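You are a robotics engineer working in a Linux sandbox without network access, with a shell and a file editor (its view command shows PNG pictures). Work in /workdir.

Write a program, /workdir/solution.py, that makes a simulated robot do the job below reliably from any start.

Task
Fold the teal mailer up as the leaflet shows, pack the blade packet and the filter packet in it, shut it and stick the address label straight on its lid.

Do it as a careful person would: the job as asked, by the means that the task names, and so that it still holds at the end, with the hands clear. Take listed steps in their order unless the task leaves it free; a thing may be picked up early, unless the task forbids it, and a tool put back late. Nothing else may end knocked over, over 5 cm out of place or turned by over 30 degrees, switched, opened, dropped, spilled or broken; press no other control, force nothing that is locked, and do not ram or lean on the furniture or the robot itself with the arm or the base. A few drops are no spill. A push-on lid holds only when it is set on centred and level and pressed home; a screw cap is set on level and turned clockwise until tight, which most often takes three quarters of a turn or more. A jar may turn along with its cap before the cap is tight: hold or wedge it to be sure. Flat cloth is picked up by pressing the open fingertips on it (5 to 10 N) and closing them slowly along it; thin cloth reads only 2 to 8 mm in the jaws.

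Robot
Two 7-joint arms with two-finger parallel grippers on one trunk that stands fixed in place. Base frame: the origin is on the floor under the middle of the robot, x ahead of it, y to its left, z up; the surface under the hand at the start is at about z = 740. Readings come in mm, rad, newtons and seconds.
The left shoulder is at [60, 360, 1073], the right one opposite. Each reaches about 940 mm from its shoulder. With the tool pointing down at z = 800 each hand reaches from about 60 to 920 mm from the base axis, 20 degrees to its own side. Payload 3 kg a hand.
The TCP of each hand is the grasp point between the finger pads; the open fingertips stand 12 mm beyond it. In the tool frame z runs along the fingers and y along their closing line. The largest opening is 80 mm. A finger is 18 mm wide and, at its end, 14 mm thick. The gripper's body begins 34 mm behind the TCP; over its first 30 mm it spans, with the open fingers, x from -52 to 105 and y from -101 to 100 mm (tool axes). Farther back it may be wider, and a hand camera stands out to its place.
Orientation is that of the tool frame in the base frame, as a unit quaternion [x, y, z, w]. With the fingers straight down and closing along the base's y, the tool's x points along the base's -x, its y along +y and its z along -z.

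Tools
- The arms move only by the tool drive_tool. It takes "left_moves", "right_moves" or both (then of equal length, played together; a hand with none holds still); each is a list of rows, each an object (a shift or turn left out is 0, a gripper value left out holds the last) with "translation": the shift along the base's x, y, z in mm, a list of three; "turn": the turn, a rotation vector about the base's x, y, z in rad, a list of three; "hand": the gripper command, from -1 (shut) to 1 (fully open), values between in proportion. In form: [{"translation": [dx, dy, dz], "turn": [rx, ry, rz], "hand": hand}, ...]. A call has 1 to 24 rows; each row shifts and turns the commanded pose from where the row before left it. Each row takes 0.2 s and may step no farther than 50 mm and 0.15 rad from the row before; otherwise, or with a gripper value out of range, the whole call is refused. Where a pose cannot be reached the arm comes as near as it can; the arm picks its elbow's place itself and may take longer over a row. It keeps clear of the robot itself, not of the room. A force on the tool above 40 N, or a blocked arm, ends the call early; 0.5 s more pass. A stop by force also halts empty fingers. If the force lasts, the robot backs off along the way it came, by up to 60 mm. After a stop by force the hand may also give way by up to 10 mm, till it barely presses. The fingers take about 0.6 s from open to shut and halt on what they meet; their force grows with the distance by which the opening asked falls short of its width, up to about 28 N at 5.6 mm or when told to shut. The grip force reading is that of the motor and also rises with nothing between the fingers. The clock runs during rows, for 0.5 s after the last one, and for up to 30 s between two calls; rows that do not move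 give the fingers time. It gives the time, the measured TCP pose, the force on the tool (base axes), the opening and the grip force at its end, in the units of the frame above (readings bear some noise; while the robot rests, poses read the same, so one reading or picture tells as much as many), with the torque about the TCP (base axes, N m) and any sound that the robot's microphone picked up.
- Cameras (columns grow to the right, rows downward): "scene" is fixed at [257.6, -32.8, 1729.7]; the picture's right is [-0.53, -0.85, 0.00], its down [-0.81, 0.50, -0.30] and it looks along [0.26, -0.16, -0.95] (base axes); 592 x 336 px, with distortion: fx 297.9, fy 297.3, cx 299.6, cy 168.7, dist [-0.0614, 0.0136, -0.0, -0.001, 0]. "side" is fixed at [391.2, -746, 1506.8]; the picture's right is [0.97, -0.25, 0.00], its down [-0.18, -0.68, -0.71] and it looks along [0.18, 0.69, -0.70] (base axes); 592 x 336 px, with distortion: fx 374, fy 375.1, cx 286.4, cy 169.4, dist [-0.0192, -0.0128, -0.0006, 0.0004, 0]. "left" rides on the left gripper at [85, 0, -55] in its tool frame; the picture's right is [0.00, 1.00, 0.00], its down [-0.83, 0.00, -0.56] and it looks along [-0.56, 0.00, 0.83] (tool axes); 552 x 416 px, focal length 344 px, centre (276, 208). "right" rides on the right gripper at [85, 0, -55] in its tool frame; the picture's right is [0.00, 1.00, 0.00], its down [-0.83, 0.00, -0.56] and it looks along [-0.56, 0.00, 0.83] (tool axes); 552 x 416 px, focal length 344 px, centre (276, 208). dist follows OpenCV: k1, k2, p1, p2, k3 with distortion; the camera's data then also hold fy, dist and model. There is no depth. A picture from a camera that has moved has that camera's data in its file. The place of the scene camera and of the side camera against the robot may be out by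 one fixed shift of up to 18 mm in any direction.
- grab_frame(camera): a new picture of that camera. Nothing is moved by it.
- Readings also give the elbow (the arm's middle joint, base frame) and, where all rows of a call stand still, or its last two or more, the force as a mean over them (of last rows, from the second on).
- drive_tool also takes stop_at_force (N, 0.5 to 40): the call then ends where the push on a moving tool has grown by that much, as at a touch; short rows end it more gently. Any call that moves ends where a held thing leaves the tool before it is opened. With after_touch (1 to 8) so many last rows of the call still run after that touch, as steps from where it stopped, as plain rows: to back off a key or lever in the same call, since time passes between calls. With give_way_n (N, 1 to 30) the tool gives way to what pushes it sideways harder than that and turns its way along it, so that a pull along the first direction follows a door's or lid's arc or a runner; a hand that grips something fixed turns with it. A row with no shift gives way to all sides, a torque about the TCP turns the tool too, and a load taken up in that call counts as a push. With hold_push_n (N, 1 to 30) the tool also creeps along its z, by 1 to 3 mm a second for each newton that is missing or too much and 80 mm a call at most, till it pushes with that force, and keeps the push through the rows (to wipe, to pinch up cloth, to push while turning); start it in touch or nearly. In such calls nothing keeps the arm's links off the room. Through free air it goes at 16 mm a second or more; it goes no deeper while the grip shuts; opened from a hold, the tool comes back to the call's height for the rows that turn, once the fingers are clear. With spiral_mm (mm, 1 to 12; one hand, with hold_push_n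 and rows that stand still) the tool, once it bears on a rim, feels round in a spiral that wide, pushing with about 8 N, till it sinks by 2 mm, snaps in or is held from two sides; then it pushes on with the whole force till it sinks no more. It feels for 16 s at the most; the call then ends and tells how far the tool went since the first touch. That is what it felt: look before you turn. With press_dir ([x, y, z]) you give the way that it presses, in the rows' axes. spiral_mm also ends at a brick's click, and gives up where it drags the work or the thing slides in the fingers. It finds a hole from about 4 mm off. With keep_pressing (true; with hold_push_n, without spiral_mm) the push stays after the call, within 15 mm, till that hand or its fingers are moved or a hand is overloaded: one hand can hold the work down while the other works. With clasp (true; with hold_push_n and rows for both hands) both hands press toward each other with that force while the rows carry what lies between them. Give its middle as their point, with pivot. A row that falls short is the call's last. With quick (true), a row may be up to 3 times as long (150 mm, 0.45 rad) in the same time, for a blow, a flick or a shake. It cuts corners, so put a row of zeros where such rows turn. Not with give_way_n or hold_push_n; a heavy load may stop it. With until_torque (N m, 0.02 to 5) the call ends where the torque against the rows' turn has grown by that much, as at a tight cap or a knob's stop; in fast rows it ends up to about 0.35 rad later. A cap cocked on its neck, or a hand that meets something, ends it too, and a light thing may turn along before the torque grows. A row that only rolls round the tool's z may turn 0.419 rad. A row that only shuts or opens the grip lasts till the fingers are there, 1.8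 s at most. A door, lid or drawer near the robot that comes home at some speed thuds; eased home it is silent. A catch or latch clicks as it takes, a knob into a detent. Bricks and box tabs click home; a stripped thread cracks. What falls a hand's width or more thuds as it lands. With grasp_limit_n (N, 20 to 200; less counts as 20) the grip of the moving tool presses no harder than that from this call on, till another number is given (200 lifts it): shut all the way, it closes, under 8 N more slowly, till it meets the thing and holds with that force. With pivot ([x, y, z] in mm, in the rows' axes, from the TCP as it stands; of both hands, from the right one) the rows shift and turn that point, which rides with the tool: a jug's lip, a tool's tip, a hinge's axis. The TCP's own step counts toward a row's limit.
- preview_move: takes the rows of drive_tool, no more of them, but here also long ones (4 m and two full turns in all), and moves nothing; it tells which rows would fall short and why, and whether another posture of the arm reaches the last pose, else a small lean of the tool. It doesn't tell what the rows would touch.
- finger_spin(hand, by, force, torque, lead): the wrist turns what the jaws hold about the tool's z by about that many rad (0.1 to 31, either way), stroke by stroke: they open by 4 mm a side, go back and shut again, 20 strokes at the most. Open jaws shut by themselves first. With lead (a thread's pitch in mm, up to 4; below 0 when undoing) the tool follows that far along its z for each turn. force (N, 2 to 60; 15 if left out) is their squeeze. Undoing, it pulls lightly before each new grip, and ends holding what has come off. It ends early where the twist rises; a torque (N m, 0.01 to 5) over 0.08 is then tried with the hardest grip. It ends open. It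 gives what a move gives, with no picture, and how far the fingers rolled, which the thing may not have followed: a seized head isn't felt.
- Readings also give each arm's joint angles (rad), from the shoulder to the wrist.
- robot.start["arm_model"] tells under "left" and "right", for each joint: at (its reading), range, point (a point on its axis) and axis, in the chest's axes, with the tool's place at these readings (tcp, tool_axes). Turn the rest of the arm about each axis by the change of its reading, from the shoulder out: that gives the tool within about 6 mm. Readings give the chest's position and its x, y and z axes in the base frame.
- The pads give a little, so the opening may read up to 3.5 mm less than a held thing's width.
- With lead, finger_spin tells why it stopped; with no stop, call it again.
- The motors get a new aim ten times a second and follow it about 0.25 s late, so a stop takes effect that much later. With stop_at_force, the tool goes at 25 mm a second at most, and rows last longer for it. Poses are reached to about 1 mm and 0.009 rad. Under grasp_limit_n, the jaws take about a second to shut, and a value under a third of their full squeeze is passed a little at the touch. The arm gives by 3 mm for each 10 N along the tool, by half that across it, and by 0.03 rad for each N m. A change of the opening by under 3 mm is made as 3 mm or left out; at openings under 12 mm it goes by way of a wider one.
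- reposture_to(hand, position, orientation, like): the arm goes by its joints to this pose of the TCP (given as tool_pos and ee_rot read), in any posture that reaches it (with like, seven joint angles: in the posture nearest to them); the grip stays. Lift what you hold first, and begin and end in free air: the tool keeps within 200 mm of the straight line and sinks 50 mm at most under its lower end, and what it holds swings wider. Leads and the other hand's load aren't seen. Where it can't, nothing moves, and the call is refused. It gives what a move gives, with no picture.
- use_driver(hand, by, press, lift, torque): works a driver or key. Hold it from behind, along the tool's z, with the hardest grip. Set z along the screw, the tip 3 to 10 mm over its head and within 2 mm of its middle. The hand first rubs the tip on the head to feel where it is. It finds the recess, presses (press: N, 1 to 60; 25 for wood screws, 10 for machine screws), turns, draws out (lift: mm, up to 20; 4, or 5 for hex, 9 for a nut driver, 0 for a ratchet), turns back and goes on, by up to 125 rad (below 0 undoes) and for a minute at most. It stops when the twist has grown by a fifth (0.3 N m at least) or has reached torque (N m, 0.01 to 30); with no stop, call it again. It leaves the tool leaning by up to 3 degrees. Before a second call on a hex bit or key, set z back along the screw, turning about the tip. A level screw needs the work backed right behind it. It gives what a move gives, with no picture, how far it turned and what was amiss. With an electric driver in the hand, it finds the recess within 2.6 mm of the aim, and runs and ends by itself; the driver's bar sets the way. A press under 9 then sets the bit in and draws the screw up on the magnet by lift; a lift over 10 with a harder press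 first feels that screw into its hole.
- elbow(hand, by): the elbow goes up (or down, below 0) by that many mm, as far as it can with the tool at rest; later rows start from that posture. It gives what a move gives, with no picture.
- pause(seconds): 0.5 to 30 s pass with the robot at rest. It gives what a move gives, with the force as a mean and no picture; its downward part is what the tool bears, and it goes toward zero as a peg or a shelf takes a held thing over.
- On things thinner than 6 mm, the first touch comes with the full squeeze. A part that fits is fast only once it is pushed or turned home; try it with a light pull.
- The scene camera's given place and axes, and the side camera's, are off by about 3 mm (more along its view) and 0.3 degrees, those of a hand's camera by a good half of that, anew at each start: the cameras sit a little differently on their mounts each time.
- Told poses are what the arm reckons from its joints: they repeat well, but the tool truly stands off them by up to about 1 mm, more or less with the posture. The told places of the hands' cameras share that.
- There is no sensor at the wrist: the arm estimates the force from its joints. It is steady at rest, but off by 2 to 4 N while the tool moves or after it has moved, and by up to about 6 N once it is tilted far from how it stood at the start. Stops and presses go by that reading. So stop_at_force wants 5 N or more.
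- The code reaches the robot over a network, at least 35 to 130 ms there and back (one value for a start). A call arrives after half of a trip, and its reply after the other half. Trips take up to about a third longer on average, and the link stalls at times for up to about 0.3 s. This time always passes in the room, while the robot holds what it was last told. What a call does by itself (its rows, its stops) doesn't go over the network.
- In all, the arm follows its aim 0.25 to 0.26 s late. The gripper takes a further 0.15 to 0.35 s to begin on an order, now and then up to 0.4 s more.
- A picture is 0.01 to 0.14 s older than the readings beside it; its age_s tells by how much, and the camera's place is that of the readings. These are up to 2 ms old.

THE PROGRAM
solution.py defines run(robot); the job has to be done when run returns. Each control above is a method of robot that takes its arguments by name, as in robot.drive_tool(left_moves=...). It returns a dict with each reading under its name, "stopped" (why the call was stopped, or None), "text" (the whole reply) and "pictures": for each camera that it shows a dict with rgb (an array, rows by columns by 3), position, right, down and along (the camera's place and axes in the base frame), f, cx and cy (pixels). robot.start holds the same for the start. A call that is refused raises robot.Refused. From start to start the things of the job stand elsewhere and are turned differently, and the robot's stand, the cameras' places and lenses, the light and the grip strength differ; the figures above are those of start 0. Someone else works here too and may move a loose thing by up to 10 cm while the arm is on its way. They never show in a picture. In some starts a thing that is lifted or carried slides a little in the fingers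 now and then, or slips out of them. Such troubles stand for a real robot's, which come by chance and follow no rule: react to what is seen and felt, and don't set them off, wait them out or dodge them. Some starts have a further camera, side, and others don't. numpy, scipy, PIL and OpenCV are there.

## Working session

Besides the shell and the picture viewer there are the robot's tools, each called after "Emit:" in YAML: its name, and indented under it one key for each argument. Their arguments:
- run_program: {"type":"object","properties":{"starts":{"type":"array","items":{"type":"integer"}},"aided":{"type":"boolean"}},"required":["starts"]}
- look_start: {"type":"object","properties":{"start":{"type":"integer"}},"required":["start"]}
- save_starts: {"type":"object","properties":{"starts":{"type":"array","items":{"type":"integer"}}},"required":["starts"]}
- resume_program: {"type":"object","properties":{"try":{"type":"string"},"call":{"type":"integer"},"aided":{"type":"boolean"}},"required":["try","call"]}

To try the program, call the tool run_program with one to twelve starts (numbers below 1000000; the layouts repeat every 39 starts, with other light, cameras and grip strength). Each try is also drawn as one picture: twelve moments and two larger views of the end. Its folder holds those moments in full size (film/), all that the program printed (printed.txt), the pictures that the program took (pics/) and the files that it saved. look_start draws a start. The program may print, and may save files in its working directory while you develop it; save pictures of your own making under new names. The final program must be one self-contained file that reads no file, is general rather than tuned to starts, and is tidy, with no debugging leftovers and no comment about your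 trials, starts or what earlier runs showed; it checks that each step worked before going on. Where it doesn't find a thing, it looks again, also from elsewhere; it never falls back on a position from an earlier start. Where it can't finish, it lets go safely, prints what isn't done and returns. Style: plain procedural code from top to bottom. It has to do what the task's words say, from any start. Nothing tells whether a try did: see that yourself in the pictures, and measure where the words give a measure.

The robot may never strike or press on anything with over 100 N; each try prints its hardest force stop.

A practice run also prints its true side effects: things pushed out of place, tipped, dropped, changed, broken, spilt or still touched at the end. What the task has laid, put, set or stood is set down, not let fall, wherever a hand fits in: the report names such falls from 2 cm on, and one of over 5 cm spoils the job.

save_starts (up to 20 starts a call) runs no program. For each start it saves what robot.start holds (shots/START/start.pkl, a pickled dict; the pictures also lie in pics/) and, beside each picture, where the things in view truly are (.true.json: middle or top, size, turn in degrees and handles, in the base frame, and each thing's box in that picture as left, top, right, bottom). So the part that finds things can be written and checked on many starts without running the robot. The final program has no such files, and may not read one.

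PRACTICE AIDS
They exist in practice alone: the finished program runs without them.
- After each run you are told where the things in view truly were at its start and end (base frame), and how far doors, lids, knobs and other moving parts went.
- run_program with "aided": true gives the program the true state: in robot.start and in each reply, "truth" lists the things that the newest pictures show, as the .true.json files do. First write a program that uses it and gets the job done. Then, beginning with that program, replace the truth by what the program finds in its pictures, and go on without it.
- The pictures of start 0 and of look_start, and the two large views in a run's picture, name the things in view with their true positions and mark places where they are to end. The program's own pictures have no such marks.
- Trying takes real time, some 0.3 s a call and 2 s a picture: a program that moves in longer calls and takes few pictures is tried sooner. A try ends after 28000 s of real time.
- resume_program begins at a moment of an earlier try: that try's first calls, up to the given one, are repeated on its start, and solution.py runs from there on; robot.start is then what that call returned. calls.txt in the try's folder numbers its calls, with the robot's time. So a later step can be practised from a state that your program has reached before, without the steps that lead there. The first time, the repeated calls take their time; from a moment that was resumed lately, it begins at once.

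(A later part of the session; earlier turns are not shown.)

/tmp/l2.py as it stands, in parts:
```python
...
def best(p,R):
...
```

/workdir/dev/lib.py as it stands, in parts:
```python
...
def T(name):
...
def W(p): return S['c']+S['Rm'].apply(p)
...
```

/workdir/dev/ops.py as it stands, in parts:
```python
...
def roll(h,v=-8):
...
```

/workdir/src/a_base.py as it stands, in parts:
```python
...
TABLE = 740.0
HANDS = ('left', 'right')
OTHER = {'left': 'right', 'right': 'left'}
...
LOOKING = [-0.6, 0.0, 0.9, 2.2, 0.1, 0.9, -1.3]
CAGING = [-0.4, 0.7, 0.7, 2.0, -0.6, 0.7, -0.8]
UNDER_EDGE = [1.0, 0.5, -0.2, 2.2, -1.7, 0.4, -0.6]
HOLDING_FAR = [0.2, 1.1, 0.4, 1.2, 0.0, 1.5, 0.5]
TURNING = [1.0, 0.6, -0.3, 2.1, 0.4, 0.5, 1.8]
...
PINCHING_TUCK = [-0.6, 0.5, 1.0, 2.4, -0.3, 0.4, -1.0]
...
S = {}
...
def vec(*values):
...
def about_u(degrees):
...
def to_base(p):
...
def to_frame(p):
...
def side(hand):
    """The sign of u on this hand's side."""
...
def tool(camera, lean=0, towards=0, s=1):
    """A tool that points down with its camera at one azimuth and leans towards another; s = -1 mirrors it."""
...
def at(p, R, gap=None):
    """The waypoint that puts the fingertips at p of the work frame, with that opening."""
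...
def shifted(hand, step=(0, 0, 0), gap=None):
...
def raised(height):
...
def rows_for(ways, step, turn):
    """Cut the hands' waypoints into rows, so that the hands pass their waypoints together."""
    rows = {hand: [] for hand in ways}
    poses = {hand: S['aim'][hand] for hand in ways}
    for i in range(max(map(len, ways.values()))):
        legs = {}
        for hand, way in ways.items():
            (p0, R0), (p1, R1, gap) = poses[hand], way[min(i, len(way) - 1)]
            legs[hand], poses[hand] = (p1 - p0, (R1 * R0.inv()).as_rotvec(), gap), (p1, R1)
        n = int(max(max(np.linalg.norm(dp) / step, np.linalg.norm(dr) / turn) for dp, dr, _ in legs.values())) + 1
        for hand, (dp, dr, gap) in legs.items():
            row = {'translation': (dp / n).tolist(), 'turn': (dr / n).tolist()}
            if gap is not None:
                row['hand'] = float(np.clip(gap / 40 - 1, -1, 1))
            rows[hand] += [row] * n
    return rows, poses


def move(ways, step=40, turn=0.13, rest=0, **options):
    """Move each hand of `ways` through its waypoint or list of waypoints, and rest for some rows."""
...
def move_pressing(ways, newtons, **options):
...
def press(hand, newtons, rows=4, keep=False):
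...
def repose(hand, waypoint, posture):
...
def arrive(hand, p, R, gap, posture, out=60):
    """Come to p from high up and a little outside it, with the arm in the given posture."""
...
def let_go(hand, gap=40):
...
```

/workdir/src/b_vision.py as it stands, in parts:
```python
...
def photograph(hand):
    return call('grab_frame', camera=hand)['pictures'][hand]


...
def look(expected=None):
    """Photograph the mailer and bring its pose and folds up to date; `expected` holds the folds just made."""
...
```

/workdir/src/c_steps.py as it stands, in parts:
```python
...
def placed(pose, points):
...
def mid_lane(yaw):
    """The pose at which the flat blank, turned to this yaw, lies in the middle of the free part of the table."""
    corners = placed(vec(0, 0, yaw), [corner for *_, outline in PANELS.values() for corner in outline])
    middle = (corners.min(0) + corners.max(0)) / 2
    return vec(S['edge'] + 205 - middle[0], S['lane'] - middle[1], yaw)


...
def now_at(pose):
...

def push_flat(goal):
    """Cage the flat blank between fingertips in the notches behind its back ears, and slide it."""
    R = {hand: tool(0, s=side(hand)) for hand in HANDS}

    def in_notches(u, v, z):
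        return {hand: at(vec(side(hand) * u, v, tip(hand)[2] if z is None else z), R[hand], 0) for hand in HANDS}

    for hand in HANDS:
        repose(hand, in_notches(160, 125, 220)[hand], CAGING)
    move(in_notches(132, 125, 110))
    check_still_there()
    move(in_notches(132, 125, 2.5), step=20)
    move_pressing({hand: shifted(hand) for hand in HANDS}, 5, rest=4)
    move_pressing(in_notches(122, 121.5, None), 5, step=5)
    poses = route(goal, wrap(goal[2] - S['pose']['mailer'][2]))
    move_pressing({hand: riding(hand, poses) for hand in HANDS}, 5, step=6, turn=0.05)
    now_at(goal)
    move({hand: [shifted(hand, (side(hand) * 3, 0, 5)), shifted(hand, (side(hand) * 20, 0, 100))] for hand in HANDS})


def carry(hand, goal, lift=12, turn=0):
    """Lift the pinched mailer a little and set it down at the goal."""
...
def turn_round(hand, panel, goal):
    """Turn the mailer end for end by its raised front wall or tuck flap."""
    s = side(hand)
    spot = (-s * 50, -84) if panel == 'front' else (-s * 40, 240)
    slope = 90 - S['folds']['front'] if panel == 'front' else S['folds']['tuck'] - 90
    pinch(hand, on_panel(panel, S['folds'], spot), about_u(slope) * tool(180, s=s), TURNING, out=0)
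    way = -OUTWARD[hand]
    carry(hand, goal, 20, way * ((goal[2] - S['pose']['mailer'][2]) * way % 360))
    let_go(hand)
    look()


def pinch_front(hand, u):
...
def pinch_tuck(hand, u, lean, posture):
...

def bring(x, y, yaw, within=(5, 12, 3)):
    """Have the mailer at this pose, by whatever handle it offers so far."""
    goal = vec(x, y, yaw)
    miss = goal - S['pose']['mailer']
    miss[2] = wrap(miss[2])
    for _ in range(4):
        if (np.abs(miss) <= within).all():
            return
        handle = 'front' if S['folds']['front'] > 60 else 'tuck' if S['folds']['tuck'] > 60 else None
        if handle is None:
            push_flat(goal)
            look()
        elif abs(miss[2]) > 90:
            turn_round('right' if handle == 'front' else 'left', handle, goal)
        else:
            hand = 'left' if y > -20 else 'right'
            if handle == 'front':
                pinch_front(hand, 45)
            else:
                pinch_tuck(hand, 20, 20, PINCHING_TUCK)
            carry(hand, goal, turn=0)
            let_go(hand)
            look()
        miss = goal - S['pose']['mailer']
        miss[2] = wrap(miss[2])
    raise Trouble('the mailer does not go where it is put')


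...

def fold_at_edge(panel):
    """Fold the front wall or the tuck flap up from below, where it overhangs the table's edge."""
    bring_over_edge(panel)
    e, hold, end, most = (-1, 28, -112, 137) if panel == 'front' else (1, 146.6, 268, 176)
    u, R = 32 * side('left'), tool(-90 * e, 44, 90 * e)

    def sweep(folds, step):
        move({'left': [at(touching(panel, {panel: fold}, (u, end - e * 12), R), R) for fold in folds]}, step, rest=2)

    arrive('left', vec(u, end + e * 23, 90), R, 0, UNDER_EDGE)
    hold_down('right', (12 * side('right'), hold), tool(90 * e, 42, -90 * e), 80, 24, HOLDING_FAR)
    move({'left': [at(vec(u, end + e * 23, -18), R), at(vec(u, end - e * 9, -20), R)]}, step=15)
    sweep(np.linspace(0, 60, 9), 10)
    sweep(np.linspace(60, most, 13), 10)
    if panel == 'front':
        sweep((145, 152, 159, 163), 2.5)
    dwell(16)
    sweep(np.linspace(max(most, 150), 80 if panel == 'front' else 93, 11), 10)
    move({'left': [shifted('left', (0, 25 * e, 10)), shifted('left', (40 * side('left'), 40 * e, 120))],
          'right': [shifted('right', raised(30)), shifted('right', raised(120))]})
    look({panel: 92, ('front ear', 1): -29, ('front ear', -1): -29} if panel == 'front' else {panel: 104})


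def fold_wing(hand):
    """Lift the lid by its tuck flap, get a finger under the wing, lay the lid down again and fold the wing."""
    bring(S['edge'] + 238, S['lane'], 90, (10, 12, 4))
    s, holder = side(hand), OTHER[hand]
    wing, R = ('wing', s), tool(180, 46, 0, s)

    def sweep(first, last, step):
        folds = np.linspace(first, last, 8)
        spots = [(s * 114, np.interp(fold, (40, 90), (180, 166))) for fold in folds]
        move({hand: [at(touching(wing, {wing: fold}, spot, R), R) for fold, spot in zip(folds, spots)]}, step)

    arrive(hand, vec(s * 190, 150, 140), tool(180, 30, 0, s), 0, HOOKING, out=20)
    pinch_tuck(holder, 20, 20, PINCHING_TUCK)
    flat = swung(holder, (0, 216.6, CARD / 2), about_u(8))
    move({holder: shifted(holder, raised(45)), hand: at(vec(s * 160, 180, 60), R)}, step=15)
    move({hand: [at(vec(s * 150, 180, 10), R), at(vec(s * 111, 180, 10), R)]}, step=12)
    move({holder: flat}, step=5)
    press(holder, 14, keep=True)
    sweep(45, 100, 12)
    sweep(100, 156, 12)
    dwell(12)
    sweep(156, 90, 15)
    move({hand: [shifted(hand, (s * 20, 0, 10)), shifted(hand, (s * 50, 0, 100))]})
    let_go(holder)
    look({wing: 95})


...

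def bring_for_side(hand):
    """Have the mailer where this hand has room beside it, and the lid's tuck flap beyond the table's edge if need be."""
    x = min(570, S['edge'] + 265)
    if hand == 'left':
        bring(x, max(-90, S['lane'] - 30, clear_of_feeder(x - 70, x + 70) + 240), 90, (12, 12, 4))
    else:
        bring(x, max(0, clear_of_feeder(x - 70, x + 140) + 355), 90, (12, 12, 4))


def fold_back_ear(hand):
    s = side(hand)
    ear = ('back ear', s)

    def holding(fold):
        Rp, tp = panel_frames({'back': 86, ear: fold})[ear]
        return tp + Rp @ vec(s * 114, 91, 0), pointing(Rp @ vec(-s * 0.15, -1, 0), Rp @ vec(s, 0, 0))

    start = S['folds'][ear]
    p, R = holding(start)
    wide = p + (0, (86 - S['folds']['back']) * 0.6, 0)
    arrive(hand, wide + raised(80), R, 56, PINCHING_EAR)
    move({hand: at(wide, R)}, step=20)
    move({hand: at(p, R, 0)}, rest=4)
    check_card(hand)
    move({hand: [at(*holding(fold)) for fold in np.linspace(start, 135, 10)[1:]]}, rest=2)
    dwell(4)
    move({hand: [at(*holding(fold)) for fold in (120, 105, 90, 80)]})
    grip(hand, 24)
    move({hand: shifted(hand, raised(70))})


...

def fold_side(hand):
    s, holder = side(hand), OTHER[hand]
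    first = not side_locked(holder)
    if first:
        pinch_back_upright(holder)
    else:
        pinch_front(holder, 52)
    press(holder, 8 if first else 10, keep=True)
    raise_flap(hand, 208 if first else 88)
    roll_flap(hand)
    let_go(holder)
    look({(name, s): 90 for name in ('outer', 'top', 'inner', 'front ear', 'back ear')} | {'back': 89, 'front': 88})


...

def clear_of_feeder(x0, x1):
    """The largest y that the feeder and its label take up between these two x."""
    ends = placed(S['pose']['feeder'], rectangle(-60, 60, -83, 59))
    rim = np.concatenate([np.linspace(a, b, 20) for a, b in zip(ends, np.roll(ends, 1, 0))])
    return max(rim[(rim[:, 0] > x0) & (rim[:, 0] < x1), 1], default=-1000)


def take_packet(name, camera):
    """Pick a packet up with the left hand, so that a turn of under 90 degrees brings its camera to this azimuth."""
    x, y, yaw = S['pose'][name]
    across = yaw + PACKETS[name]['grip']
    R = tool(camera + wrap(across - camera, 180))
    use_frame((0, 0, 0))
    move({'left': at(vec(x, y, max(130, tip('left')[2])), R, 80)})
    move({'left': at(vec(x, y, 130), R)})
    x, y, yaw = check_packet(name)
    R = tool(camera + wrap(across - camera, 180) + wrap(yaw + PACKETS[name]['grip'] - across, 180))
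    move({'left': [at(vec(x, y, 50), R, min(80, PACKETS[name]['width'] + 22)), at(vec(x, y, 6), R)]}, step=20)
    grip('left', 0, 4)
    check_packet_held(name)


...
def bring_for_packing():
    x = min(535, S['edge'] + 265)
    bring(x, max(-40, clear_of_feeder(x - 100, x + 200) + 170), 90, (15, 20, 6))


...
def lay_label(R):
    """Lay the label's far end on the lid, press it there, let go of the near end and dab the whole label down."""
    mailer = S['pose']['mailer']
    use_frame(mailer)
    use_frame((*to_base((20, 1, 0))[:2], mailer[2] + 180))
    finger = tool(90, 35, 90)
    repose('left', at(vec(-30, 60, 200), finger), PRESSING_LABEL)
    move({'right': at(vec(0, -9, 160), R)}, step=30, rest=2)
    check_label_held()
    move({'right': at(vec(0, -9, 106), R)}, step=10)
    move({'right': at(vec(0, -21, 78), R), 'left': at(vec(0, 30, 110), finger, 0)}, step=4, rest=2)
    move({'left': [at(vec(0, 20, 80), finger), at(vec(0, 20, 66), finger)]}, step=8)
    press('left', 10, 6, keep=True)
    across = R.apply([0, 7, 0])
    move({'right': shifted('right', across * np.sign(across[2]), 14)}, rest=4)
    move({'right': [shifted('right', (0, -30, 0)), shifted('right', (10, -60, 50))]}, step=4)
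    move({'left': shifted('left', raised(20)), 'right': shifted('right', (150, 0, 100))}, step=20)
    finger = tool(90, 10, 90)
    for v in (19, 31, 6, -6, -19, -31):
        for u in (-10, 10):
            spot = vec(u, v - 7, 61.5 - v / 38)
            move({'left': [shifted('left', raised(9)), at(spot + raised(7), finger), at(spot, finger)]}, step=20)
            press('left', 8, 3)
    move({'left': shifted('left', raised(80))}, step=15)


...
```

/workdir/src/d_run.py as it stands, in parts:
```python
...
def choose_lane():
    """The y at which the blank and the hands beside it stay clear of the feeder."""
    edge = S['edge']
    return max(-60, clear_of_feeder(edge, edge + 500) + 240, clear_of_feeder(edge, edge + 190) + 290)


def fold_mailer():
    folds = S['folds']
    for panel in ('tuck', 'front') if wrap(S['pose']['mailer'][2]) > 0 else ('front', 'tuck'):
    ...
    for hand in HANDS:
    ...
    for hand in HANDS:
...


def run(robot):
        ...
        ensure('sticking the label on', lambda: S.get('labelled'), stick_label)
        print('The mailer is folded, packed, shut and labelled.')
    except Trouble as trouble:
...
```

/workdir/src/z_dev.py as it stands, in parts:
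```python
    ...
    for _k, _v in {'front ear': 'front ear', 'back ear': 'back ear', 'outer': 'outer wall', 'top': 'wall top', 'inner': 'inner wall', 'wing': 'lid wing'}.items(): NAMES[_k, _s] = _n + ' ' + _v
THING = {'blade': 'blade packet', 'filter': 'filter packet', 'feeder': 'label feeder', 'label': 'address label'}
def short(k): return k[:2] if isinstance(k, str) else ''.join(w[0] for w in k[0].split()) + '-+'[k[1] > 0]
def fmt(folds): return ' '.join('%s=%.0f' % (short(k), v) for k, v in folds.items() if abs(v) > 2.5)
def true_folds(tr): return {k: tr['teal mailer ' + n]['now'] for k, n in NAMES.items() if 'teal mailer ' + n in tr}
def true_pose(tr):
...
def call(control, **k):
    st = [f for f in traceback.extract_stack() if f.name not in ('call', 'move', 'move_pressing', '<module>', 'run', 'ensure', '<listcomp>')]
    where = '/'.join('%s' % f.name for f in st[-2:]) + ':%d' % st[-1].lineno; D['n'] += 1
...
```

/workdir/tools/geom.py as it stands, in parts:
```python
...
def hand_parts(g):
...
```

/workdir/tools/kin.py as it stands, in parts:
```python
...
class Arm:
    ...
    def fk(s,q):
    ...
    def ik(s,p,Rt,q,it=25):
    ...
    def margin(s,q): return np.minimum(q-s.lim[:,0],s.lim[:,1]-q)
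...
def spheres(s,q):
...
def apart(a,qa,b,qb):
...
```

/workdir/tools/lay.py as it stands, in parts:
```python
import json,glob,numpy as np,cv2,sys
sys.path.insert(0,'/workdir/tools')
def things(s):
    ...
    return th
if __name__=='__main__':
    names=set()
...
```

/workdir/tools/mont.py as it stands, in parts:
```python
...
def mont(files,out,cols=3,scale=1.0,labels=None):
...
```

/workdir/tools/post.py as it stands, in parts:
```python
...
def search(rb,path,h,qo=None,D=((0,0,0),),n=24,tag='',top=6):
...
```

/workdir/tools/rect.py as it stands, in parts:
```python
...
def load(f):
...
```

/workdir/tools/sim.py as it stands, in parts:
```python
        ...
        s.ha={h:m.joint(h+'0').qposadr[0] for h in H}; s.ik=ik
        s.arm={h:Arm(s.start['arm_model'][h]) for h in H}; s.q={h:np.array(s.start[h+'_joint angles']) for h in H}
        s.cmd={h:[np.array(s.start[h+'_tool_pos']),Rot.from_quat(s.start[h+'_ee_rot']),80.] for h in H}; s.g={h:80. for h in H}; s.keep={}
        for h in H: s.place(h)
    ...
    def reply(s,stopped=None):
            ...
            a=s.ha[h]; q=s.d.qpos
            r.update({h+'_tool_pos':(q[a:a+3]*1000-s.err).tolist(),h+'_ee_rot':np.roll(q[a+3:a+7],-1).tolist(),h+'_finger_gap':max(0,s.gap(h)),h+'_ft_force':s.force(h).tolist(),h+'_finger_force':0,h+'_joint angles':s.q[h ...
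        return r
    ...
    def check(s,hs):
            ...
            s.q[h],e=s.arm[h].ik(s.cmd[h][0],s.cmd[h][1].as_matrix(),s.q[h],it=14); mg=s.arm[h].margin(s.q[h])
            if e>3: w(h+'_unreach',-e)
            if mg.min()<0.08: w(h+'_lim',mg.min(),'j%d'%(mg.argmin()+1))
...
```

```bash
cd /workdir; sed -i '$d' src/z_dev.py; python3 - <<'E'
import sys; sys.path.insert(0,'/workdir/tools')
from lay import things
fix={4:365,6:415,8:365,10:365,11:465,16:365,18:465,22:415,24:415,25:465,28:465,29:315,30:465,31:465,32:415,33:465,35:465}
E={}
for s in range(39):
    th=things(s); E[tuple(int(x) for x in th['teal mailer']['centre'][:2])]=fix.get(s) or int(th['yellow charging plug']['centre'][0]-259)
open('/workdir/src/z_dev.py','a').write('EDGES = %r\n'%E)
open('/workdir/tools/lay.py','a').write('EDGE=%r\n'%list(E.values()))
E
sed -n 1,30p tools/geom.py | grep -n -A14 "def hand_parts"
cat > tools/dry2.py <<'E'
"kinematics-only run of src/ over layouts: reach, joint limits, arm-arm, hand vs feeder/leaflet"
import sys,pickle,traceback,numpy as np,os
sys.path.insert(0,'/workdir/tools')
from kin import *; from lay import things,EDGE
from geom import hand_parts
H=('left','right')
def dense(V):
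    return np.concatenate([V,(V[:,None]*.5+V[None]*.5).reshape(-1,3),(V[:,None]*.25+V[None]*.75).reshape(-1,3)])
HP=np.unique(np.concatenate([dense(V) for V in hand_parts(0).values()]).round(),axis=0)
class Dry:
    class Refused(Exception): pass
    def __init__(s,k):
        s.start=pickle.load(open(f'/workdir/shots/{k}/start.pkl','rb')); s.th=things(k); s.edge=EDGE[k]; s.W={}; s.t=0; s.path=[]
        s.arm={h:Arm(s.start['arm_model'][h]) for h in H}; s.q={h:np.array(s.start[h+'_joint angles']) for h in H}
        s.cmd={h:[np.array(s.start[h+'_tool_pos']),Rot.from_quat(s.start[h+'_ee_rot']),80.] for h in H}
        l=s.th.get('address label'); y=np.radians(l['yaw']); s.feeder=np.r_[np.array(l['centre'][:2])+45*np.array([-np.sin(y),np.cos(y)]),l['yaw']]
    def where(s):
        st=[f for f in traceback.extract_stack() if f.filename=='src' and f.name not in('call','move','move_pressing','run','ensure','fold_mailer','repose','grip','press','rise')]
        return '/'.join(f.name for f in st[-3:])
    def w(s,k,v,t=''):
        k=(s.at,k)
        if v<s.W.get(k,(1e9,))[0]: s.W[k]=(round(float(v),2),t)
    def check(s,hs,ik=True):
        s.path.append((s.at,{h:(s.cmd[h][0].copy(),s.cmd[h][1].as_matrix(),s.q[h].copy()) for h in H}))
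        for h in hs:
            p,R=s.cmd[h][:2]
            if ik:
                s.q[h],e=s.arm[h].ik(p,R.as_matrix(),s.q[h],it=12)
                if e>2: s.w(h+'_unreach',-e)
            mg=s.arm[h].margin(s.q[h])
            if mg.min()<0.06: s.w(h+'_lim',mg.min(),'j%d'%(mg.argmin()+1))
            P=R.apply(HP)+p; sp=spheres(s.arm[h],s.q[h]); C=np.array([x[1] for x in sp]); r=np.r_[np.zeros(len(P)),[x[2] for x in sp]]; P=np.r_[P,C]
            Q=Rot.from_euler('z',-s.feeder[2],degrees=True).apply(P-np.r_[s.feeder[:2],740])
            d=min((np.linalg.norm(np.maximum(np.maximum(lo-Q,Q-hi),0),axis=1)-r).min() for lo,hi in(((-60,-59,0),(60,59,75)),((-25,-83,70),(25,-59,78))))
            if d<12 and 'peel' not in s.at: s.w(h+'_feeder',d)
            z=P[:,2]-740; d=np.maximum(s.edge+446+np.clip(z,0,290)*0.2-P[:,0],z-290)-r
            if d[np.abs(P[:,1])<330].min(initial=99)<25: s.w(h+'_leaflet',d[np.abs(P[:,1])<330].min())
            d=np.maximum(z,P[:,0]-165)-r
            if d.min()<20: s.w(h+'_platform',d.min())
            d=np.linalg.norm(np.maximum(np.abs(P[:len(HP)+15]-(0,0,1000))-(90,130,400),0),axis=1)-r[:len(HP)+15]
            if d.min()<20: s.w(h+'_trunk',d.min())
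        dd,t=apart(s.arm['left'],s.q['left'],s.arm['right'],s.q['right'])
        if dd<58: s.w('arms',dd,t)
    def reply(s):
        r={'stopped':None,'text':'','time':s.t,'pictures':{'left':None,'right':None}}
        for h in H: r.update({h+'_tool_pos':s.cmd[h][0],h+'_ee_rot':s.cmd[h][1].as_quat(),h+'_finger_gap':max(2,s.cmd[h][2]),h+'_ft_force':[0,0,0],h+'_joint angles':s.q[h]})
        return r
    def pause(s,seconds): s.t+=seconds; return s.reply()
    def grab_frame(s,camera): return s.reply()
    def preview_move(s,**k): return s.reply()
    def reposture_to(s,hand,position,orientation,like):
        s.at=s.where(); a=s.arm[hand]; q0=s.q[hand].copy(); p=np.array(position); Rt=Rot.from_quat(orientation).as_matrix(); like=np.array(like,float); q=like.copy()
        for i in range(60):
            t,R,P,A=a.fk(q); e=np.r_[(p-t)/300,Rot.from_matrix(Rt@R.T).as_rotvec()]; J=np.r_[np.cross(A,t-P).T/300,A.T]; Ji=J.T@np.linalg.inv(J@J.T+1e-4*np.eye(6))
            dq=Ji@e+(np.eye(7)-Ji@J)@(like-q)*(0.4 if i<48 else 0); q=np.clip(q+dq*min(1,0.3/np.abs(dq).max()),a.lim[:,0]+.02,a.lim[:,1]-.02)
        if np.abs(e).max()>0.01: s.w(hand+'_repose_fail',-np.abs(e).max(),str(q.round(1)))
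        s.at+='~'; s.t+=0.5+np.abs(q-q0).max()
        for k in np.linspace(0,1,6)[1:]:
            s.q[hand]=q0+k*(q-q0); t,R,_,_=a.fk(s.q[hand]); s.cmd[hand][:2]=t,Rot.from_matrix(R); s.check([hand],False)
        s.cmd[hand][:2]=p,Rot.from_quat(orientation); return s.reply()
    def drive_tool(s,left_moves=None,right_moves=None,**kw):
        s.at=s.where(); mv={h:m for h,m in(('left',left_moves),('right',right_moves)) if m}; N=len(next(iter(mv.values()))); assert N<=24 and all(len(m)==N for m in mv.values()); acc=0
        for i in range(N):
            for h,m in mv.items():
                dp,v=np.array(m[i].get('translation',[0,0,0.])),np.array(m[i].get('turn',[0,0,0.])); assert np.linalg.norm(dp)<=50 and np.linalg.norm(v)<=.15
                c=s.cmd[h]; c[0]=c[0]+dp; c[1]=Rot.from_rotvec(v)*c[1]; acc+=np.linalg.norm(dp)+200*np.linalg.norm(v)
                if 'hand' in m[i]: c[2]=(m[i]['hand']+1)*40
            if acc>25 or i==N-1 and acc>1: s.check(mv); acc=0
        s.t+=N*.2+.6; return s.reply()
def go(k,patch=''):
    rb=Dry(k); G={}
    exec(compile(''.join(open('/workdir/src/'+f).read() for f in('a_base.py','b_vision.py','c_steps.py','d_run.py'))+patch,'src','exec'),G); S=G['S']
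    pose=lambda n:np.array([*rb.th[n]['centre'][:2],rb.th[n]['yaw']],float)
    def read_table(v): S['edge']=rb.edge; S['pose'].update(mailer=pose('teal mailer'),blade=pose('blade packet'),filter=pose('filter packet'),feeder=rb.feeder,label=pose('address label'))
    no=lambda *a,**k:None
    G.update(read_table=read_table,read_mailer=lambda v,e,*a:S['folds'].update(e),read_flat=no,read_packet=no,read_label=no,read_held_label=no,check_packet_held=no,print=lambda *a:'is folded' in a[0] or print(*a))
    G.update({n:no for n in G.get('DRY_SKIP',())})
    G['run'](rb); rb.G=G; return rb
if __name__=='__main__':
    for k in map(int,sys.argv[1:]):
        rb=go(k); print('==',k,'edge',rb.edge,'lane',round(rb.G['S']['lane']),'t',round(rb.t))
        for (a,n),v in rb.W.items():
            if not(a.endswith('~') and n=='arms' and v[0]>20): print('   ',a,n,*v)
E
time python3 tools/dry2.py 31
```

```text
8:def hand_parts(g):
9-    P={}
10-    for s,n in((1,'f+'),(-1,'f-')):
11-        P[n+'tip']=box((-9,9),(s*g/2,s*(g/2+14)),(-6,12))
12-        P[n+'mid']=np.r_[box((-7,7),(s*(g/2+5),s*(g/2+6)),(6,)),box((-8.6,8.6),(s*(g/2+7),s*(g/2+13.6)),(-6,)),box((-10.5,10.5),(s*(g/2+10),s*(g/2+26)),(-24,-37))]
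13-    P['body']=np.r_[box((-12,12),(-95,95),(-34,)),box((-21,21),(-103,103),(-45,)),box((-21,21),(-97,97),(-100,)),box((-32,32),(-25,25),(-100,))]
14-    P['block']=box((-52,-24),(-20,20),(-38,-80))
15-    c=box((-13,13),(-16,16),(-13,13)); P['cam']=Rot.from_rotvec([0,-0.597,0]).apply(c)+[87,0,-60]
16-    P['stalk']=np.r_[box((22,),(-6,6),(-80,-92)),box((76,),(-6,6),(-60,-72))]
17-    P['wrist']=cyl(45,-100,-215)
18-    return P
19-def slab(poly,t=1.5): return np.array([[x,y,z] for x,y in poly for z in(-t,t)],float)
20-def rectp(u0,u1,v0,v1): return [(u0,v0),(u1,v0),(u1,v1),(u0,v1)]
21-def mir(p,s): return [(s*x,y) for x,y in p]
22-PAN={'base':(None,None,None,rectp(-87,87,-53,53)),
== 31 edge 465 lane -51 t 789
    bring_over_edge/bring/push_flat right_feeder 0.0 
    fold_at_edge/arrive left_trunk -3.45 
    fold_at_edge left_trunk -15.2 
    fold_at_edge/sweep left_trunk 4.02 
    turn_round/pinch/arrive right_repose_fail -0.06 [ 1.2  0.3 -0.5  2.1  0.2  0.9  2.1]
    turn_round/pinch/arrive~ right_lim 0.02 j7
    fold_side/raise_flap right_feeder 4.22 
    stick_label/lay_label arms -1.0 l5.1/l7.12
    stick_label/look/views_from_both_sides arms 26.0 l5.1/l7.11
real	0m10.663s
user	0m10.554s
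sys	0m0.184s
```

```bash
cd /workdir; python3 - <<'E'
import re
s=open('tools/dry2.py').read()
s=s.replace("return '/'.join(f.name for f in st[-3:])","return '/'.join(f.name for f in st[-3:])+(':%d'%st[-1].lineno if os.environ.get('LINE') else '')")
s=s.replace("""            d=np.linalg.norm(np.maximum(np.abs(P[:len(HP)+15]-(0,0,1000))-(90,130,400),0),axis=1)-r[:len(HP)+15]""","""            d=np.linalg.norm(np.maximum(np.abs(P[:len(HP)+14]-(0,0,1000))-(90,130,400),0),axis=1)-r[:len(HP)+14]""")
open('tools/dry2.py','w').write(s)
E
(LINE=1 python3 tools/dry2.py 31 9 33 > /tmp/a.txt &  python3 tools/dry2.py 35 0 29 > /tmp/b.txt; wait); cat /tmp/a.txt /tmp/b.txt
```

```text
== 31 edge 465 lane -51 t 789
    bring_over_edge/bring/push_flat:454 right_feeder 0.0 
    bring_over_edge/bring/push_flat:456 right_feeder 2.66 
    turn_round/pinch/arrive:288 right_repose_fail -0.06 [ 1.2  0.3 -0.5  2.1  0.2  0.9  2.1]
    turn_round/pinch/arrive:288~ right_lim 0.02 j7
    fold_side/raise_flap:689 right_feeder 4.22 
    fold_side/raise_flap:690 right_feeder 9.3 
    stick_label/lay_label:931 arms 0.0 l5.1/l7.12
    stick_label/lay_label:933 arms -1.0 l5.1/l7.12
    stick_label/look/views_from_both_sides:346 arms 26.0 l5.1/l7.11
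== 9 edge 265 lane -21 t 798
    move_aside/take_packet:754 left_leaflet 6.31 
    move_aside/take_packet:758 left_leaflet -18.49 
    move_aside:784 left_leaflet -11.29 
    move_aside:785 left_leaflet 0.31 
    fold_at_edge/arrive:288~ left_trunk -45.0 
    fold_at_edge/arrive:289 left_trunk -50.0 
    fold_at_edge:543 left_trunk -45.0 
    fold_at_edge:543 left_platform -18.16 
    fold_at_edge/sweep:539 left_platform 0.88 
    fold_at_edge/sweep:539 left_trunk -45.0 
    fold_at_edge:550 left_trunk -45.0 
    fold_at_edge/look/views_from_both_sides:346 left_trunk -45.0 
    fold_at_edge/look/views_from_both_sides:348~ left_trunk -25.95 
    turn_round/pinch/arrive:288 right_repose_fail -0.48 [ 0.9 -0.1  0.1  2.5  0.1  0.7  2.1]
    turn_round/pinch/arrive:288~ right_lim 0.02 j7
    turn_round/pinch/arrive:288~ right_trunk 19.04 
    turn_round/pinch/arrive:289 right_unreach -92.75 
    turn_round/pinch/arrive:289 right_lim 0.0 j7
    bring/turn_round/pinch:300 right_unreach -10.98 
    bring/turn_round/pinch:300 right_lim 0.0 j7
    bring/turn_round/pinch:300 right_trunk -39.09 
    bring/turn_round/carry:466 right_trunk -41.09 
    fold_back_wall:599 left_trunk 12.01 
    fold_back_wall:600 left_trunk 18.72 
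    fold_ears/fold_front_ear:646 left_leaflet 19.01 
    fold_ears/fold_front_ear:647 left_leaflet 3.01 
    fold_ears/fold_back_ear:633 arms 52.0 l5.1/l6.10
    fold_ears/fold_front_ear:646 right_leaflet 15.65 
    fold_ears/fold_front_ear:647 right_leaflet -0.35 
    fold_ears/fold_front_ear:648 right_leaflet 22.65 
    fold_side/raise_flap:689 right_feeder 10.27 
    shut_lid/raise_lid:844 right_leaflet 19.83 
    shut_lid/raise_lid:846 right_leaflet -5.21 
    shut_lid/let_go:294 right_leaflet -13.51 
    shut_lid:872 right_leaflet -13.28 
    shut_lid:873 right_leaflet -11.6 
    shut_lid:874 right_leaflet -3.97 
    shut_lid:876 right_leaflet -19.9 
    shut_lid:877 right_leaflet 10.57 
    shut_lid:881 right_leaflet 12.41 
    shut_lid:882 right_leaflet 12.41 
    stick_label/lay_label:920 left_leaflet 11.59 
    stick_label/lay_label:921 left_leaflet 24.9 
    stick_label/lay_label:931 arms 1.0 l5.1/l7.12
    stick_label/lay_label:933 arms 0.0 l5.1/l7.12
    stick_label/look/views_from_both_sides:346 arms 26.0 l5.1/l7.11
== 33 edge 465 lane 117 t 787
    bring_over_edge/bring/push_flat:454 right_feeder 9.05 
    fold_at_edge/hold_down/arrive:289 right_unreach -21.43 
    fold_at_edge/hold_down:314 right_unreach -26.9 
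    fold_at_edge/hold_down:315 right_unreach -29.69 
    fold_at_edge:550 right_unreach -25.7 
    fold_at_edge/look/views_from_both_sides:346 right_unreach -25.0 
    turn_round/pinch/arrive:288 right_repose_fail -0.1 [ 1.4  0.7 -0.7  1.6  0.5  1.1  2.1]
    turn_round/pinch/arrive:288~ right_lim 0.02 j7
    turn_round/pinch/arrive:289 right_lim 0.05 j7
    bring/turn_round/carry:466 right_unreach -44.81 
    bring/turn_round/carry:468 right_unreach -9.03 
    bring/turn_round/let_go:294 right_unreach -4.47 
    turn_round/look/views_from_both_sides:346 right_unreach -5.35 
    fold_ears/fold_back_ear:633 arms 32.0 l5.1/l6.9
    fold_ears/fold_back_ear:635 arms 41.0 l5.1/l6.10
    stick_label/peel_label:900~ right_lim 0.06 j5
    stick_label/peel_label:901 right_lim 0.02 j5
    stick_label/peel_label:902 right_lim 0.05 j5
    stick_label/lay_label:931 arms -7.0 l5.1/l7.12
    stick_label/lay_label:933 arms -8.0 l5.1/l7.12
    stick_label/look/views_from_both_sides:346 arms 21.0 l5.1/l7.11
== 35 edge 465 lane 83 t 825
    fold_at_edge/hold_down right_unreach -10.65 
    fold_at_edge right_unreach -5.17 
    fold_at_edge/look/views_from_both_sides right_unreach -4.18 
    turn_round/pinch/arrive right_repose_fail -0.09 [ 1.4  0.6 -0.7  1.7  0.4  1.   2.1]
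    turn_round/pinch/arrive~ right_lim 0.02 j7
    bring/turn_round/carry right_unreach -26.22 
    fold_ears/fold_back_ear arms 41.0 l5.1/l6.10
    fold_side/raise_flap right_feeder 0.0 
    bring_for_packing/bring/carry right_feeder 0.0 
    bring_for_packing/bring/let_go right_feeder 6.42 
    stick_label/lay_label arms -1.0 l5.1/l7.12
    stick_label/look/views_from_both_sides arms 25.0 l5.1/l7.11
== 0 edge 365 lane -60 t 818
    move_aside/take_packet left_leaflet -5.66 
    move_aside left_leaflet 1.54 
    fold_at_edge/arrive~ left_trunk -1.53 
    fold_at_edge/arrive left_trunk -1.53 
    fold_at_edge left_trunk -1.53 
    turn_round/pinch/arrive left_repose_fail -0.12 [ 1.4  0.4 -0.5  1.9  0.4  1.1  2.1]
    turn_round/pinch/arrive~ left_lim 0.02 j7
    turn_round/pinch/arrive left_lim 0.03 j7
    turn_round/pinch/arrive right_repose_fail -0.28 [ 1.1  0.  -0.3  2.4  0.   0.8  2.1]
    turn_round/pinch/arrive~ right_lim 0.02 j7
    turn_round/pinch/arrive right_unreach -39.31 
    turn_round/pinch/arrive right_lim 0.0 j7
    fold_ears/fold_back_ear arms 57.0 l6.10/l5.1
    stick_label/lay_label arms -1.0 l5.1/l7.12
    stick_label/look/views_from_both_sides arms 26.0 l5.1/l7.11
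== 29 edge 315 lane -60 t 799
    move_aside/take_packet left_leaflet -28.43 
    move_aside left_leaflet -21.23 
    fold_at_edge/arrive~ left_trunk -45.0 
    fold_at_edge/arrive left_trunk -45.0 
    fold_at_edge left_trunk -45.0 
    fold_at_edge left_platform 4.86 
    fold_at_edge/sweep left_trunk -19.97 
    fold_at_edge/look/views_from_both_sides left_trunk -24.33 
    fold_at_edge/look/views_from_both_sides~ left_trunk 7.12 
    turn_round/pinch/arrive right_repose_fail -0.35 [ 0.8 -0.1  0.   2.5  0.   0.7  2.1]
    turn_round/pinch/arrive~ right_lim 0.02 j7
    turn_round/pinch/arrive right_unreach -65.84 
    turn_round/pinch/arrive right_lim 0.0 j7
    bring/turn_round/pinch right_unreach -6.56 
    bring/turn_round/pinch right_lim 0.0 j7
    fold_ears/fold_back_ear arms 57.0 l6.10/l5.1
    fold_ears/fold_front_ear left_leaflet 13.01 
    fold_ears/fold_front_ear right_leaflet 9.65 
    shut_lid/let_go right_leaflet 23.73 
    shut_lid right_leaflet 14.6 
    stick_label/peel_label right_repose_fail -0.11 [ 0.3 -0.7 -1.1  3.  -2.8  0.3  0.3]
    stick_label/peel_label~ right_lim 0.02 j5
    stick_label/peel_label right_unreach -64.57 
    stick_label/peel_label right_lim 0.0 j5
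    stick_label/lay_label right_lim 0.0 j1
    stick_label/lay_label right_unreach -23.95 
    stick_label/lay_label arms -1.0 l5.1/l7.12
    stick_label/look/views_from_both_sides arms 26.0 l5.1/l7.11
```

```bash
cd /workdir; python3 - <<'E'
import cv2
from tools.mont import mont
mont(['shots/35/pics/000_scene.png','shots/15/pics/000_side.png','shots/9/pics/000_side.png','shots/26/pics/000_side.png'],'out/m.png',2,1.3)
E
```

```text
(no output)
```

View /workdir/out/m.png

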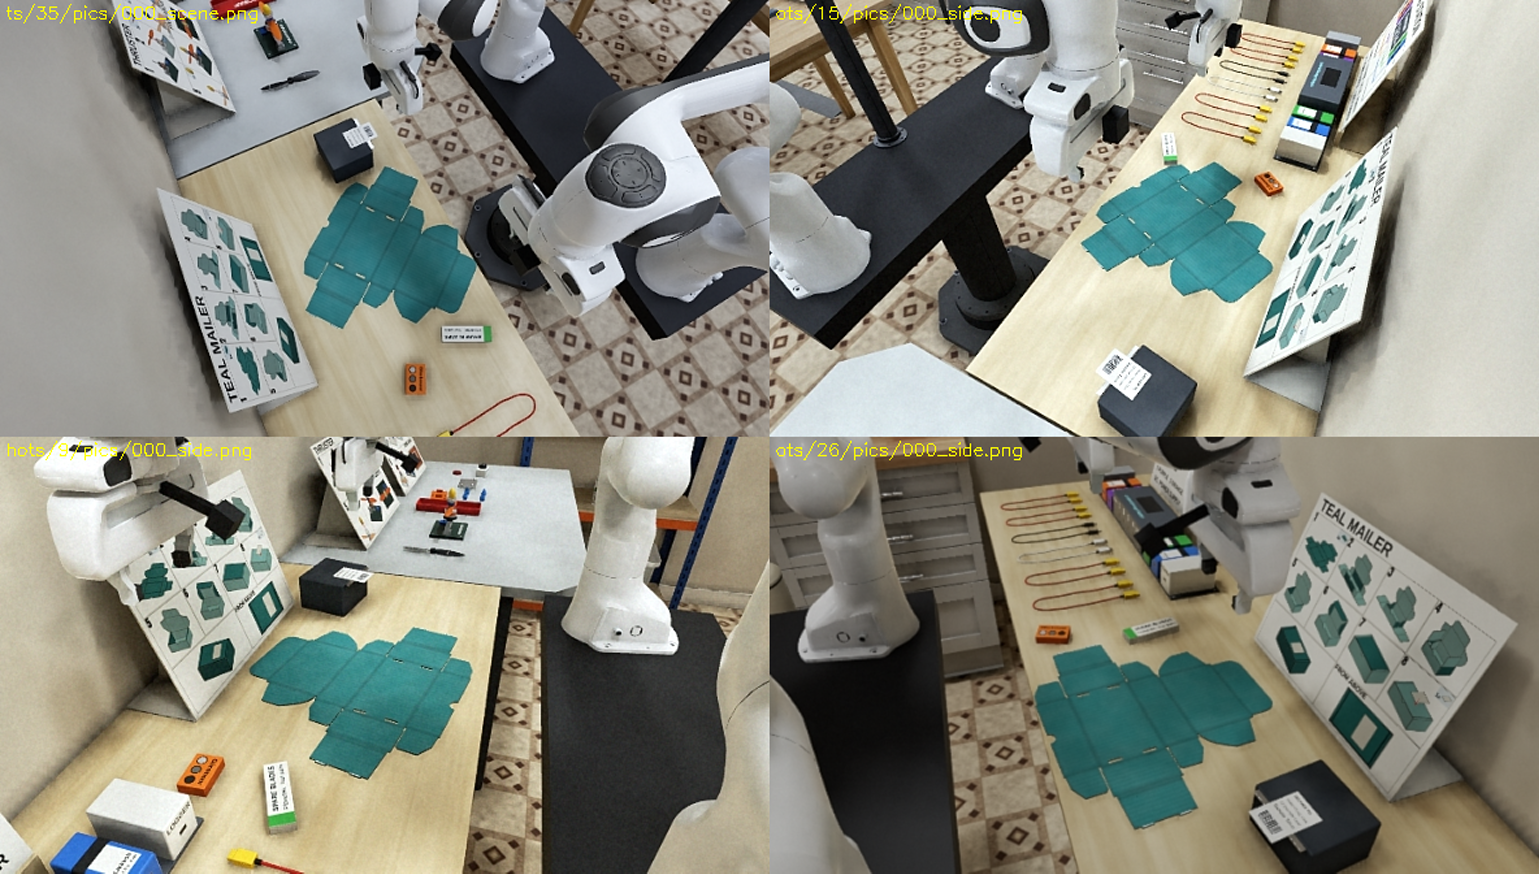

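```bash
cd /workdir; python3 - <<'E'
s=open('tools/dry2.py').read()
s=s.replace("""            d=np.linalg.norm(np.maximum(np.abs(P[:len(HP)+14]-(0,0,1000))-(90,130,400),0),axis=1)-r[:len(HP)+14]""","""            Pw=P[:len(HP)+14]; d=np.hypot(np.hypot(Pw[:,0]-60,np.abs(Pw[:,1])-360),np.maximum(Pw[:,2]-1073,0))-95-r[:len(HP)+14]""")
s=s.replace("s.edge+446+np.clip(z,0,290)*0.2","s.edge+425+np.clip(z,0,290)*0.45").replace("min(initial=99)<25","min(initial=99)<10")
s=s.replace("if __name__","""def best(rbs,tag,h,n=16,top=5,other=True,likes=None):
    "search postures for hand h over the first contiguous stretch of path whose tags match"
    import re; o=[x for x in H if x!=h][0]; segs=[]
    for rb in rbs:
        I=[i for i,(a,_) in enumerate(rb.path) if re.search(tag,a)]; cut=[j for j in range(1,len(I)) if I[j]-I[j-1]>12]; I=I[:cut[0]] if cut else I
        last=max(j for j,i in enumerate(I) if j==0 or (rb.path[i][0].endswith('~') and np.abs(rb.path[i][1][h][0]-rb.path[i-1][1][h][0]).max()>0 and j<len(I)*0.6))
        P=[rb.path[i][1] for i in I[last+1:]]; P=[w for j,w in enumerate(P) if j%2==0]; segs.append(P)
    out=[]; seen=[]
    for like in likes or [[0.5-q3,0.6,q3,2.1,q5,0.6,q7] for q3 in(-0.9,-0.4,0.1,0.6,1.0,1.4) for q5 in(-1.8,0,1.8) for q7 in(-2.6,-0.8,1.0)]:
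        res=[];q0=None
        for rb,P in zip(rbs,segs):
            a=rb.arm[h]; q,e=near(a,*P[0][h][:2],np.array(like if q0 is None else q0,float))
            if q0 is None:
                if e>0.01 or any(np.abs(q-x).max()<0.25 for x in seen): break
                q0=q; seen.append(q)
            mg,cl=9,999
            for w in P:
                q,e=a.ik(*w[h][:2],q,it=12); mg=min(mg,a.margin(q).min() if e<3 else -e/100)
                if other: cl=min(cl,apart(a,q,rb.arm[o],w[o][2])[0])
            res.append((round(float(mg),2),int(cl)))
            if mg<-0.3: break
        else: out.append((min(min(m/0.3,c/70) for m,c in res),q0.round(1).tolist(),res))
    for x in sorted(out,reverse=True)[:top]: print('   %.2f'%x[0],x[1],x[2])
def near(a,p,Rt,like):
    q=like.copy()
    for i in range(60):
        t,R,P,A=a.fk(q); e=np.r_[(p-t)/300,Rot.from_matrix(Rt@R.T).as_rotvec()]; J=np.r_[np.cross(A,t-P).T/300,A.T]; Ji=J.T@np.linalg.inv(J@J.T+1e-4*np.eye(6))
        dq=Ji@e+(np.eye(7)-Ji@J)@(like-q)*(0.4 if i<40 else 0); q=np.clip(q+dq*min(1,0.3/np.abs(dq).max()),a.lim[:,0]+.02,a.lim[:,1]-.02)
    return q,np.abs(e).max()
if __name__""")
open('tools/dry2.py','w').write(s)

s=open('src/c_steps.py').read()
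s=s.replace("S['edge'] + 205 - middle[0]","S['edge'] + 188 - middle[0]")
s=s.replace("""    move({hand: [shifted(hand, (side(hand) * 3, 0, 5)), shifted(hand, (side(hand) * 20, 0, 100))] for hand in HANDS})
""","""    move({hand: [shifted(hand, (side(hand) * 3, 0, 5)), shifted(hand, (side(hand) * 3, 0, 100))] for hand in HANDS})
""")
s=s.replace("""def push_flat(goal):
    \"\"\"Cage the flat blank between fingertips in the notches behind its back ears, and slide it.\"\"\"
""","""def feeder_rim():
    corners = placed(S['pose']['feeder'], [(-60, 59), (-60, -59), (-25, -83), (25, -83), (60, -59), (60, 59)])
    return np.concatenate([np.linspace(a, b, 20) for a, b in zip(corners, np.roll(corners, 1, 0))])


def feeder_reach(x0, x1):
    \"\"\"The largest y that the feeder and its label take up between these two x.\"\"\"
    x, y = feeder_rim().T
    return max(y[(x > x0) & (x < x1)], default=-1000)


def room_for_caging():
    u, v, _ = np.array([to_frame(vec(x, y, TABLE)) for x, y in feeder_rim()]).T
    u, v = u * side('right'), np.abs(v - 125)
    return not ((u < 250) & (v < 35) | (u < 168) & (v < 118)).any()


def nudge_from_feeder():
    \"\"\"Push the flat blank away from the feeder by the end of a back ear, with the hand leaning clear of the feeder.\"\"\"
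    s = side('right')
    R = tool(0, 30, 180, s)
    repose('left', at(vec(-s * 380, 60, 320), tool(0, s=-s)), LOOKING)
    arrive('right', vec(s * 152, 72, 110), R, 0, NUDGING, out=0)
    move({'right': at(vec(s * 152, 72, 7), R)}, step=20)
    press('right', 5, 5)
    move_pressing({'right': shifted('right', (-s * 68, 0, 0))}, 5, step=6)
    move({'right': [shifted('right', (s * 3, 0, 5)), shifted('right', raised(100))]})
    now_at((*to_base((-s * 60, 0, 0))[:2], S['pose']['mailer'][2]))


def push_flat(goal):
    \"\"\"Cage the flat blank between fingertips in the notches behind its back ears, and slide it.\"\"\"
""")
s=s.replace("""            push_flat(goal)
            look()""","""            push_flat(goal) if room_for_caging() else nudge_from_feeder()
            look()""").replace("for _ in range(4):\n        if (np.abs(miss)","for _ in range(5):\n        if (np.abs(miss)")
s=s.replace("turn_round('right' if handle == 'front' else 'left', handle, goal)","turn_round(nearer_hand(), handle, goal)")
s=s.replace("""            hand = 'left' if y > -20 else 'right'
            if handle == 'front':
                pinch_front(hand, 45)
            else:
                pinch_tuck(hand, 20, 20, PINCHING_TUCK)
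            carry(hand, goal, turn=0)
            let_go(hand)
""","""            pinch_front('left', 45) if handle == 'front' else pinch_tuck('left', 20, 20, PINCHING_TUCK)
            carry('left', goal)
            let_go('left')
""")
s=s.replace("""def bring(x,""","""def nearer_hand():
    return 'left' if S['lane'] > 0 else 'right'


def bring(x,""")
i,j=s.index("def fold_at_edge"),s.index("def fold_wing")
t=s[i:j].replace("'left'","hand").replace("'right'","holder").replace("    e, hold, end","    holder = nearer_hand()\n    hand = OTHER[holder]\n    e, hold, end")
s=s[:i]+t+s[j:]
i,j=s.index("def bring_for_side"),s.index("def fold_back_ear")
s=s[:i]+'''def bring_for_side(room):
    """Have the mailer near the middle, with so much room between its centre and the feeder."""
    x = min(550, S['edge'] + 235)
    bring(x, max(-40, feeder_reach(x - 70, x + 70) + 240, feeder_reach(x - 30, x + 45) + room), 90, (12, 15, 4))


'''+s[j:]
s=s.replace("    bring_for_side(hand)\n    s, holder = side(hand), OTHER[hand]\n    pinch_front(holder, 56","    bring_for_side(240)\n    s, holder = side(hand), OTHER[hand]\n    pinch_front(holder, 56")
s=s.replace("def fold_side(hand):\n","def fold_side(hand):\n    bring_for_side(390 if hand == 'right' else 240)\n")
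i,j=s.index("def clear_of_feeder"),s.index("def take_packet")
s=s[:i]+s[j:]
s=s.replace("clear_of_feeder","feeder_reach").replace("x = min(535, S['edge'] + 265)","x = min(535, S['edge'] + 215)")
s=s.replace("shifted('right', (150, 0, 100))","shifted('right', (250, 30, 110))")
s=s.replace("about_u(slope) * tool(180, s=s), TURNING","about_u(slope) * tool(180, TURN_LEAN, 0, s), TURNING")
open('src/c_steps.py','w').write(s)
s=open('src/d_run.py').read().replace("clear_of_feeder","feeder_reach").replace("edge + 500) + 240","edge + 500) + 252").replace("+ 190) + 290","+ 190) + 295"); open('src/d_run.py','w').write(s)
s=open('src/a_base.py').read().replace("UNDER_EDGE =","NUDGING = [0.2, 0.9, 0.3, 1.5, -0.9, 1.0, -0.6]\nTURN_LEAN = 0\nUNDER_EDGE ="); open('src/a_base.py','w').write(s)
E
cat > /tmp/s.py <<'E'
import sys; sys.path.insert(0,'/workdir/tools')
from dry2 import *
for lean in map(int,sys.argv[1:]):
    rbs=[go(k,'\nTURN_LEAN=%d\n_fw=fold_wing\ndef fold_wing(h): raise SystemExit\ndef run(robot,_r=run):\n try: _r(robot)\n except SystemExit: pass\n'%lean) for k in(31,9,29,12)]
    print('lean',lean,[round(rb.G['S']['lane']) for rb in rbs]); best(rbs,'turn_round/(pinch|carry|let_go)','right',other=False,top=3)
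E
(python3 /tmp/s.py 0 10 > /tmp/a.txt & python3 /tmp/s.py 20 30 > /tmp/b.txt; wait); cat /tmp/a.txt /tmp/b.txt
```

```text
lean 0 [-48, -13, -60, -27]
   1.00 [1.9, 1.0, -1.4, 2.0, 1.1, 1.2, 1.6] [(0.48, 999), (0.3, 999), (0.44, 999), (0.46, 999)]
   0.67 [1.8, 0.7, -1.2, 2.1, 0.8, 1.0, 1.7] [(0.36, 999), (0.2, 999), (0.3, 999), (0.33, 999)]
lean 10 [-48, -13, -60, -27]
   0.83 [1.9, 0.9, -1.4, 2.1, 1.2, 1.1, 1.4] [(0.44, 999), (0.25, 999), (0.39, 999), (0.41, 999)]
   0.77 [1.7, 0.5, -1.1, 2.2, 0.9, 0.8, 1.6] [(0.48, 999), (0.23, 999), (0.36, 999), (0.45, 999)]
lean 20 [-48, -13, -60, -27]
   0.93 [0.2, 0.2, 0.4, 2.3, 0.5, 0.5, 1.8] [(0.34, 999), (0.28, 999), (0.33, 999), (0.3, 999)]
   0.77 [0.6, 0.2, -0.0, 2.3, 0.6, 0.5, 1.6] [(0.43, 999), (0.23, 999), (0.32, 999), (0.39, 999)]
   0.73 [-0.1, 0.3, 0.7, 2.3, 0.3, 0.5, 1.9] [(0.27, 999), (0.31, 999), (0.34, 999), (0.22, 999)]
lean 30 [-48, -13, -60, -27]
   -0.63 [1.7, 0.5, -1.2, 2.3, 1.4, 0.9, 1.1] [(-0.08, 999), (0.3, 999), (0.33, 999), (-0.19, 999)]
   -0.63 [1.4, 0.3, -0.8, 2.3, 1.2, 0.7, 1.2] [(-0.07, 999), (0.3, 999), (0.29, 999), (-0.19, 999)]
   -0.63 [1.0, 0.2, -0.4, 2.3, 1.1, 0.6, 1.3] [(-0.07, 999), (0.31, 999), (0.3, 999), (-0.19, 999)]
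```

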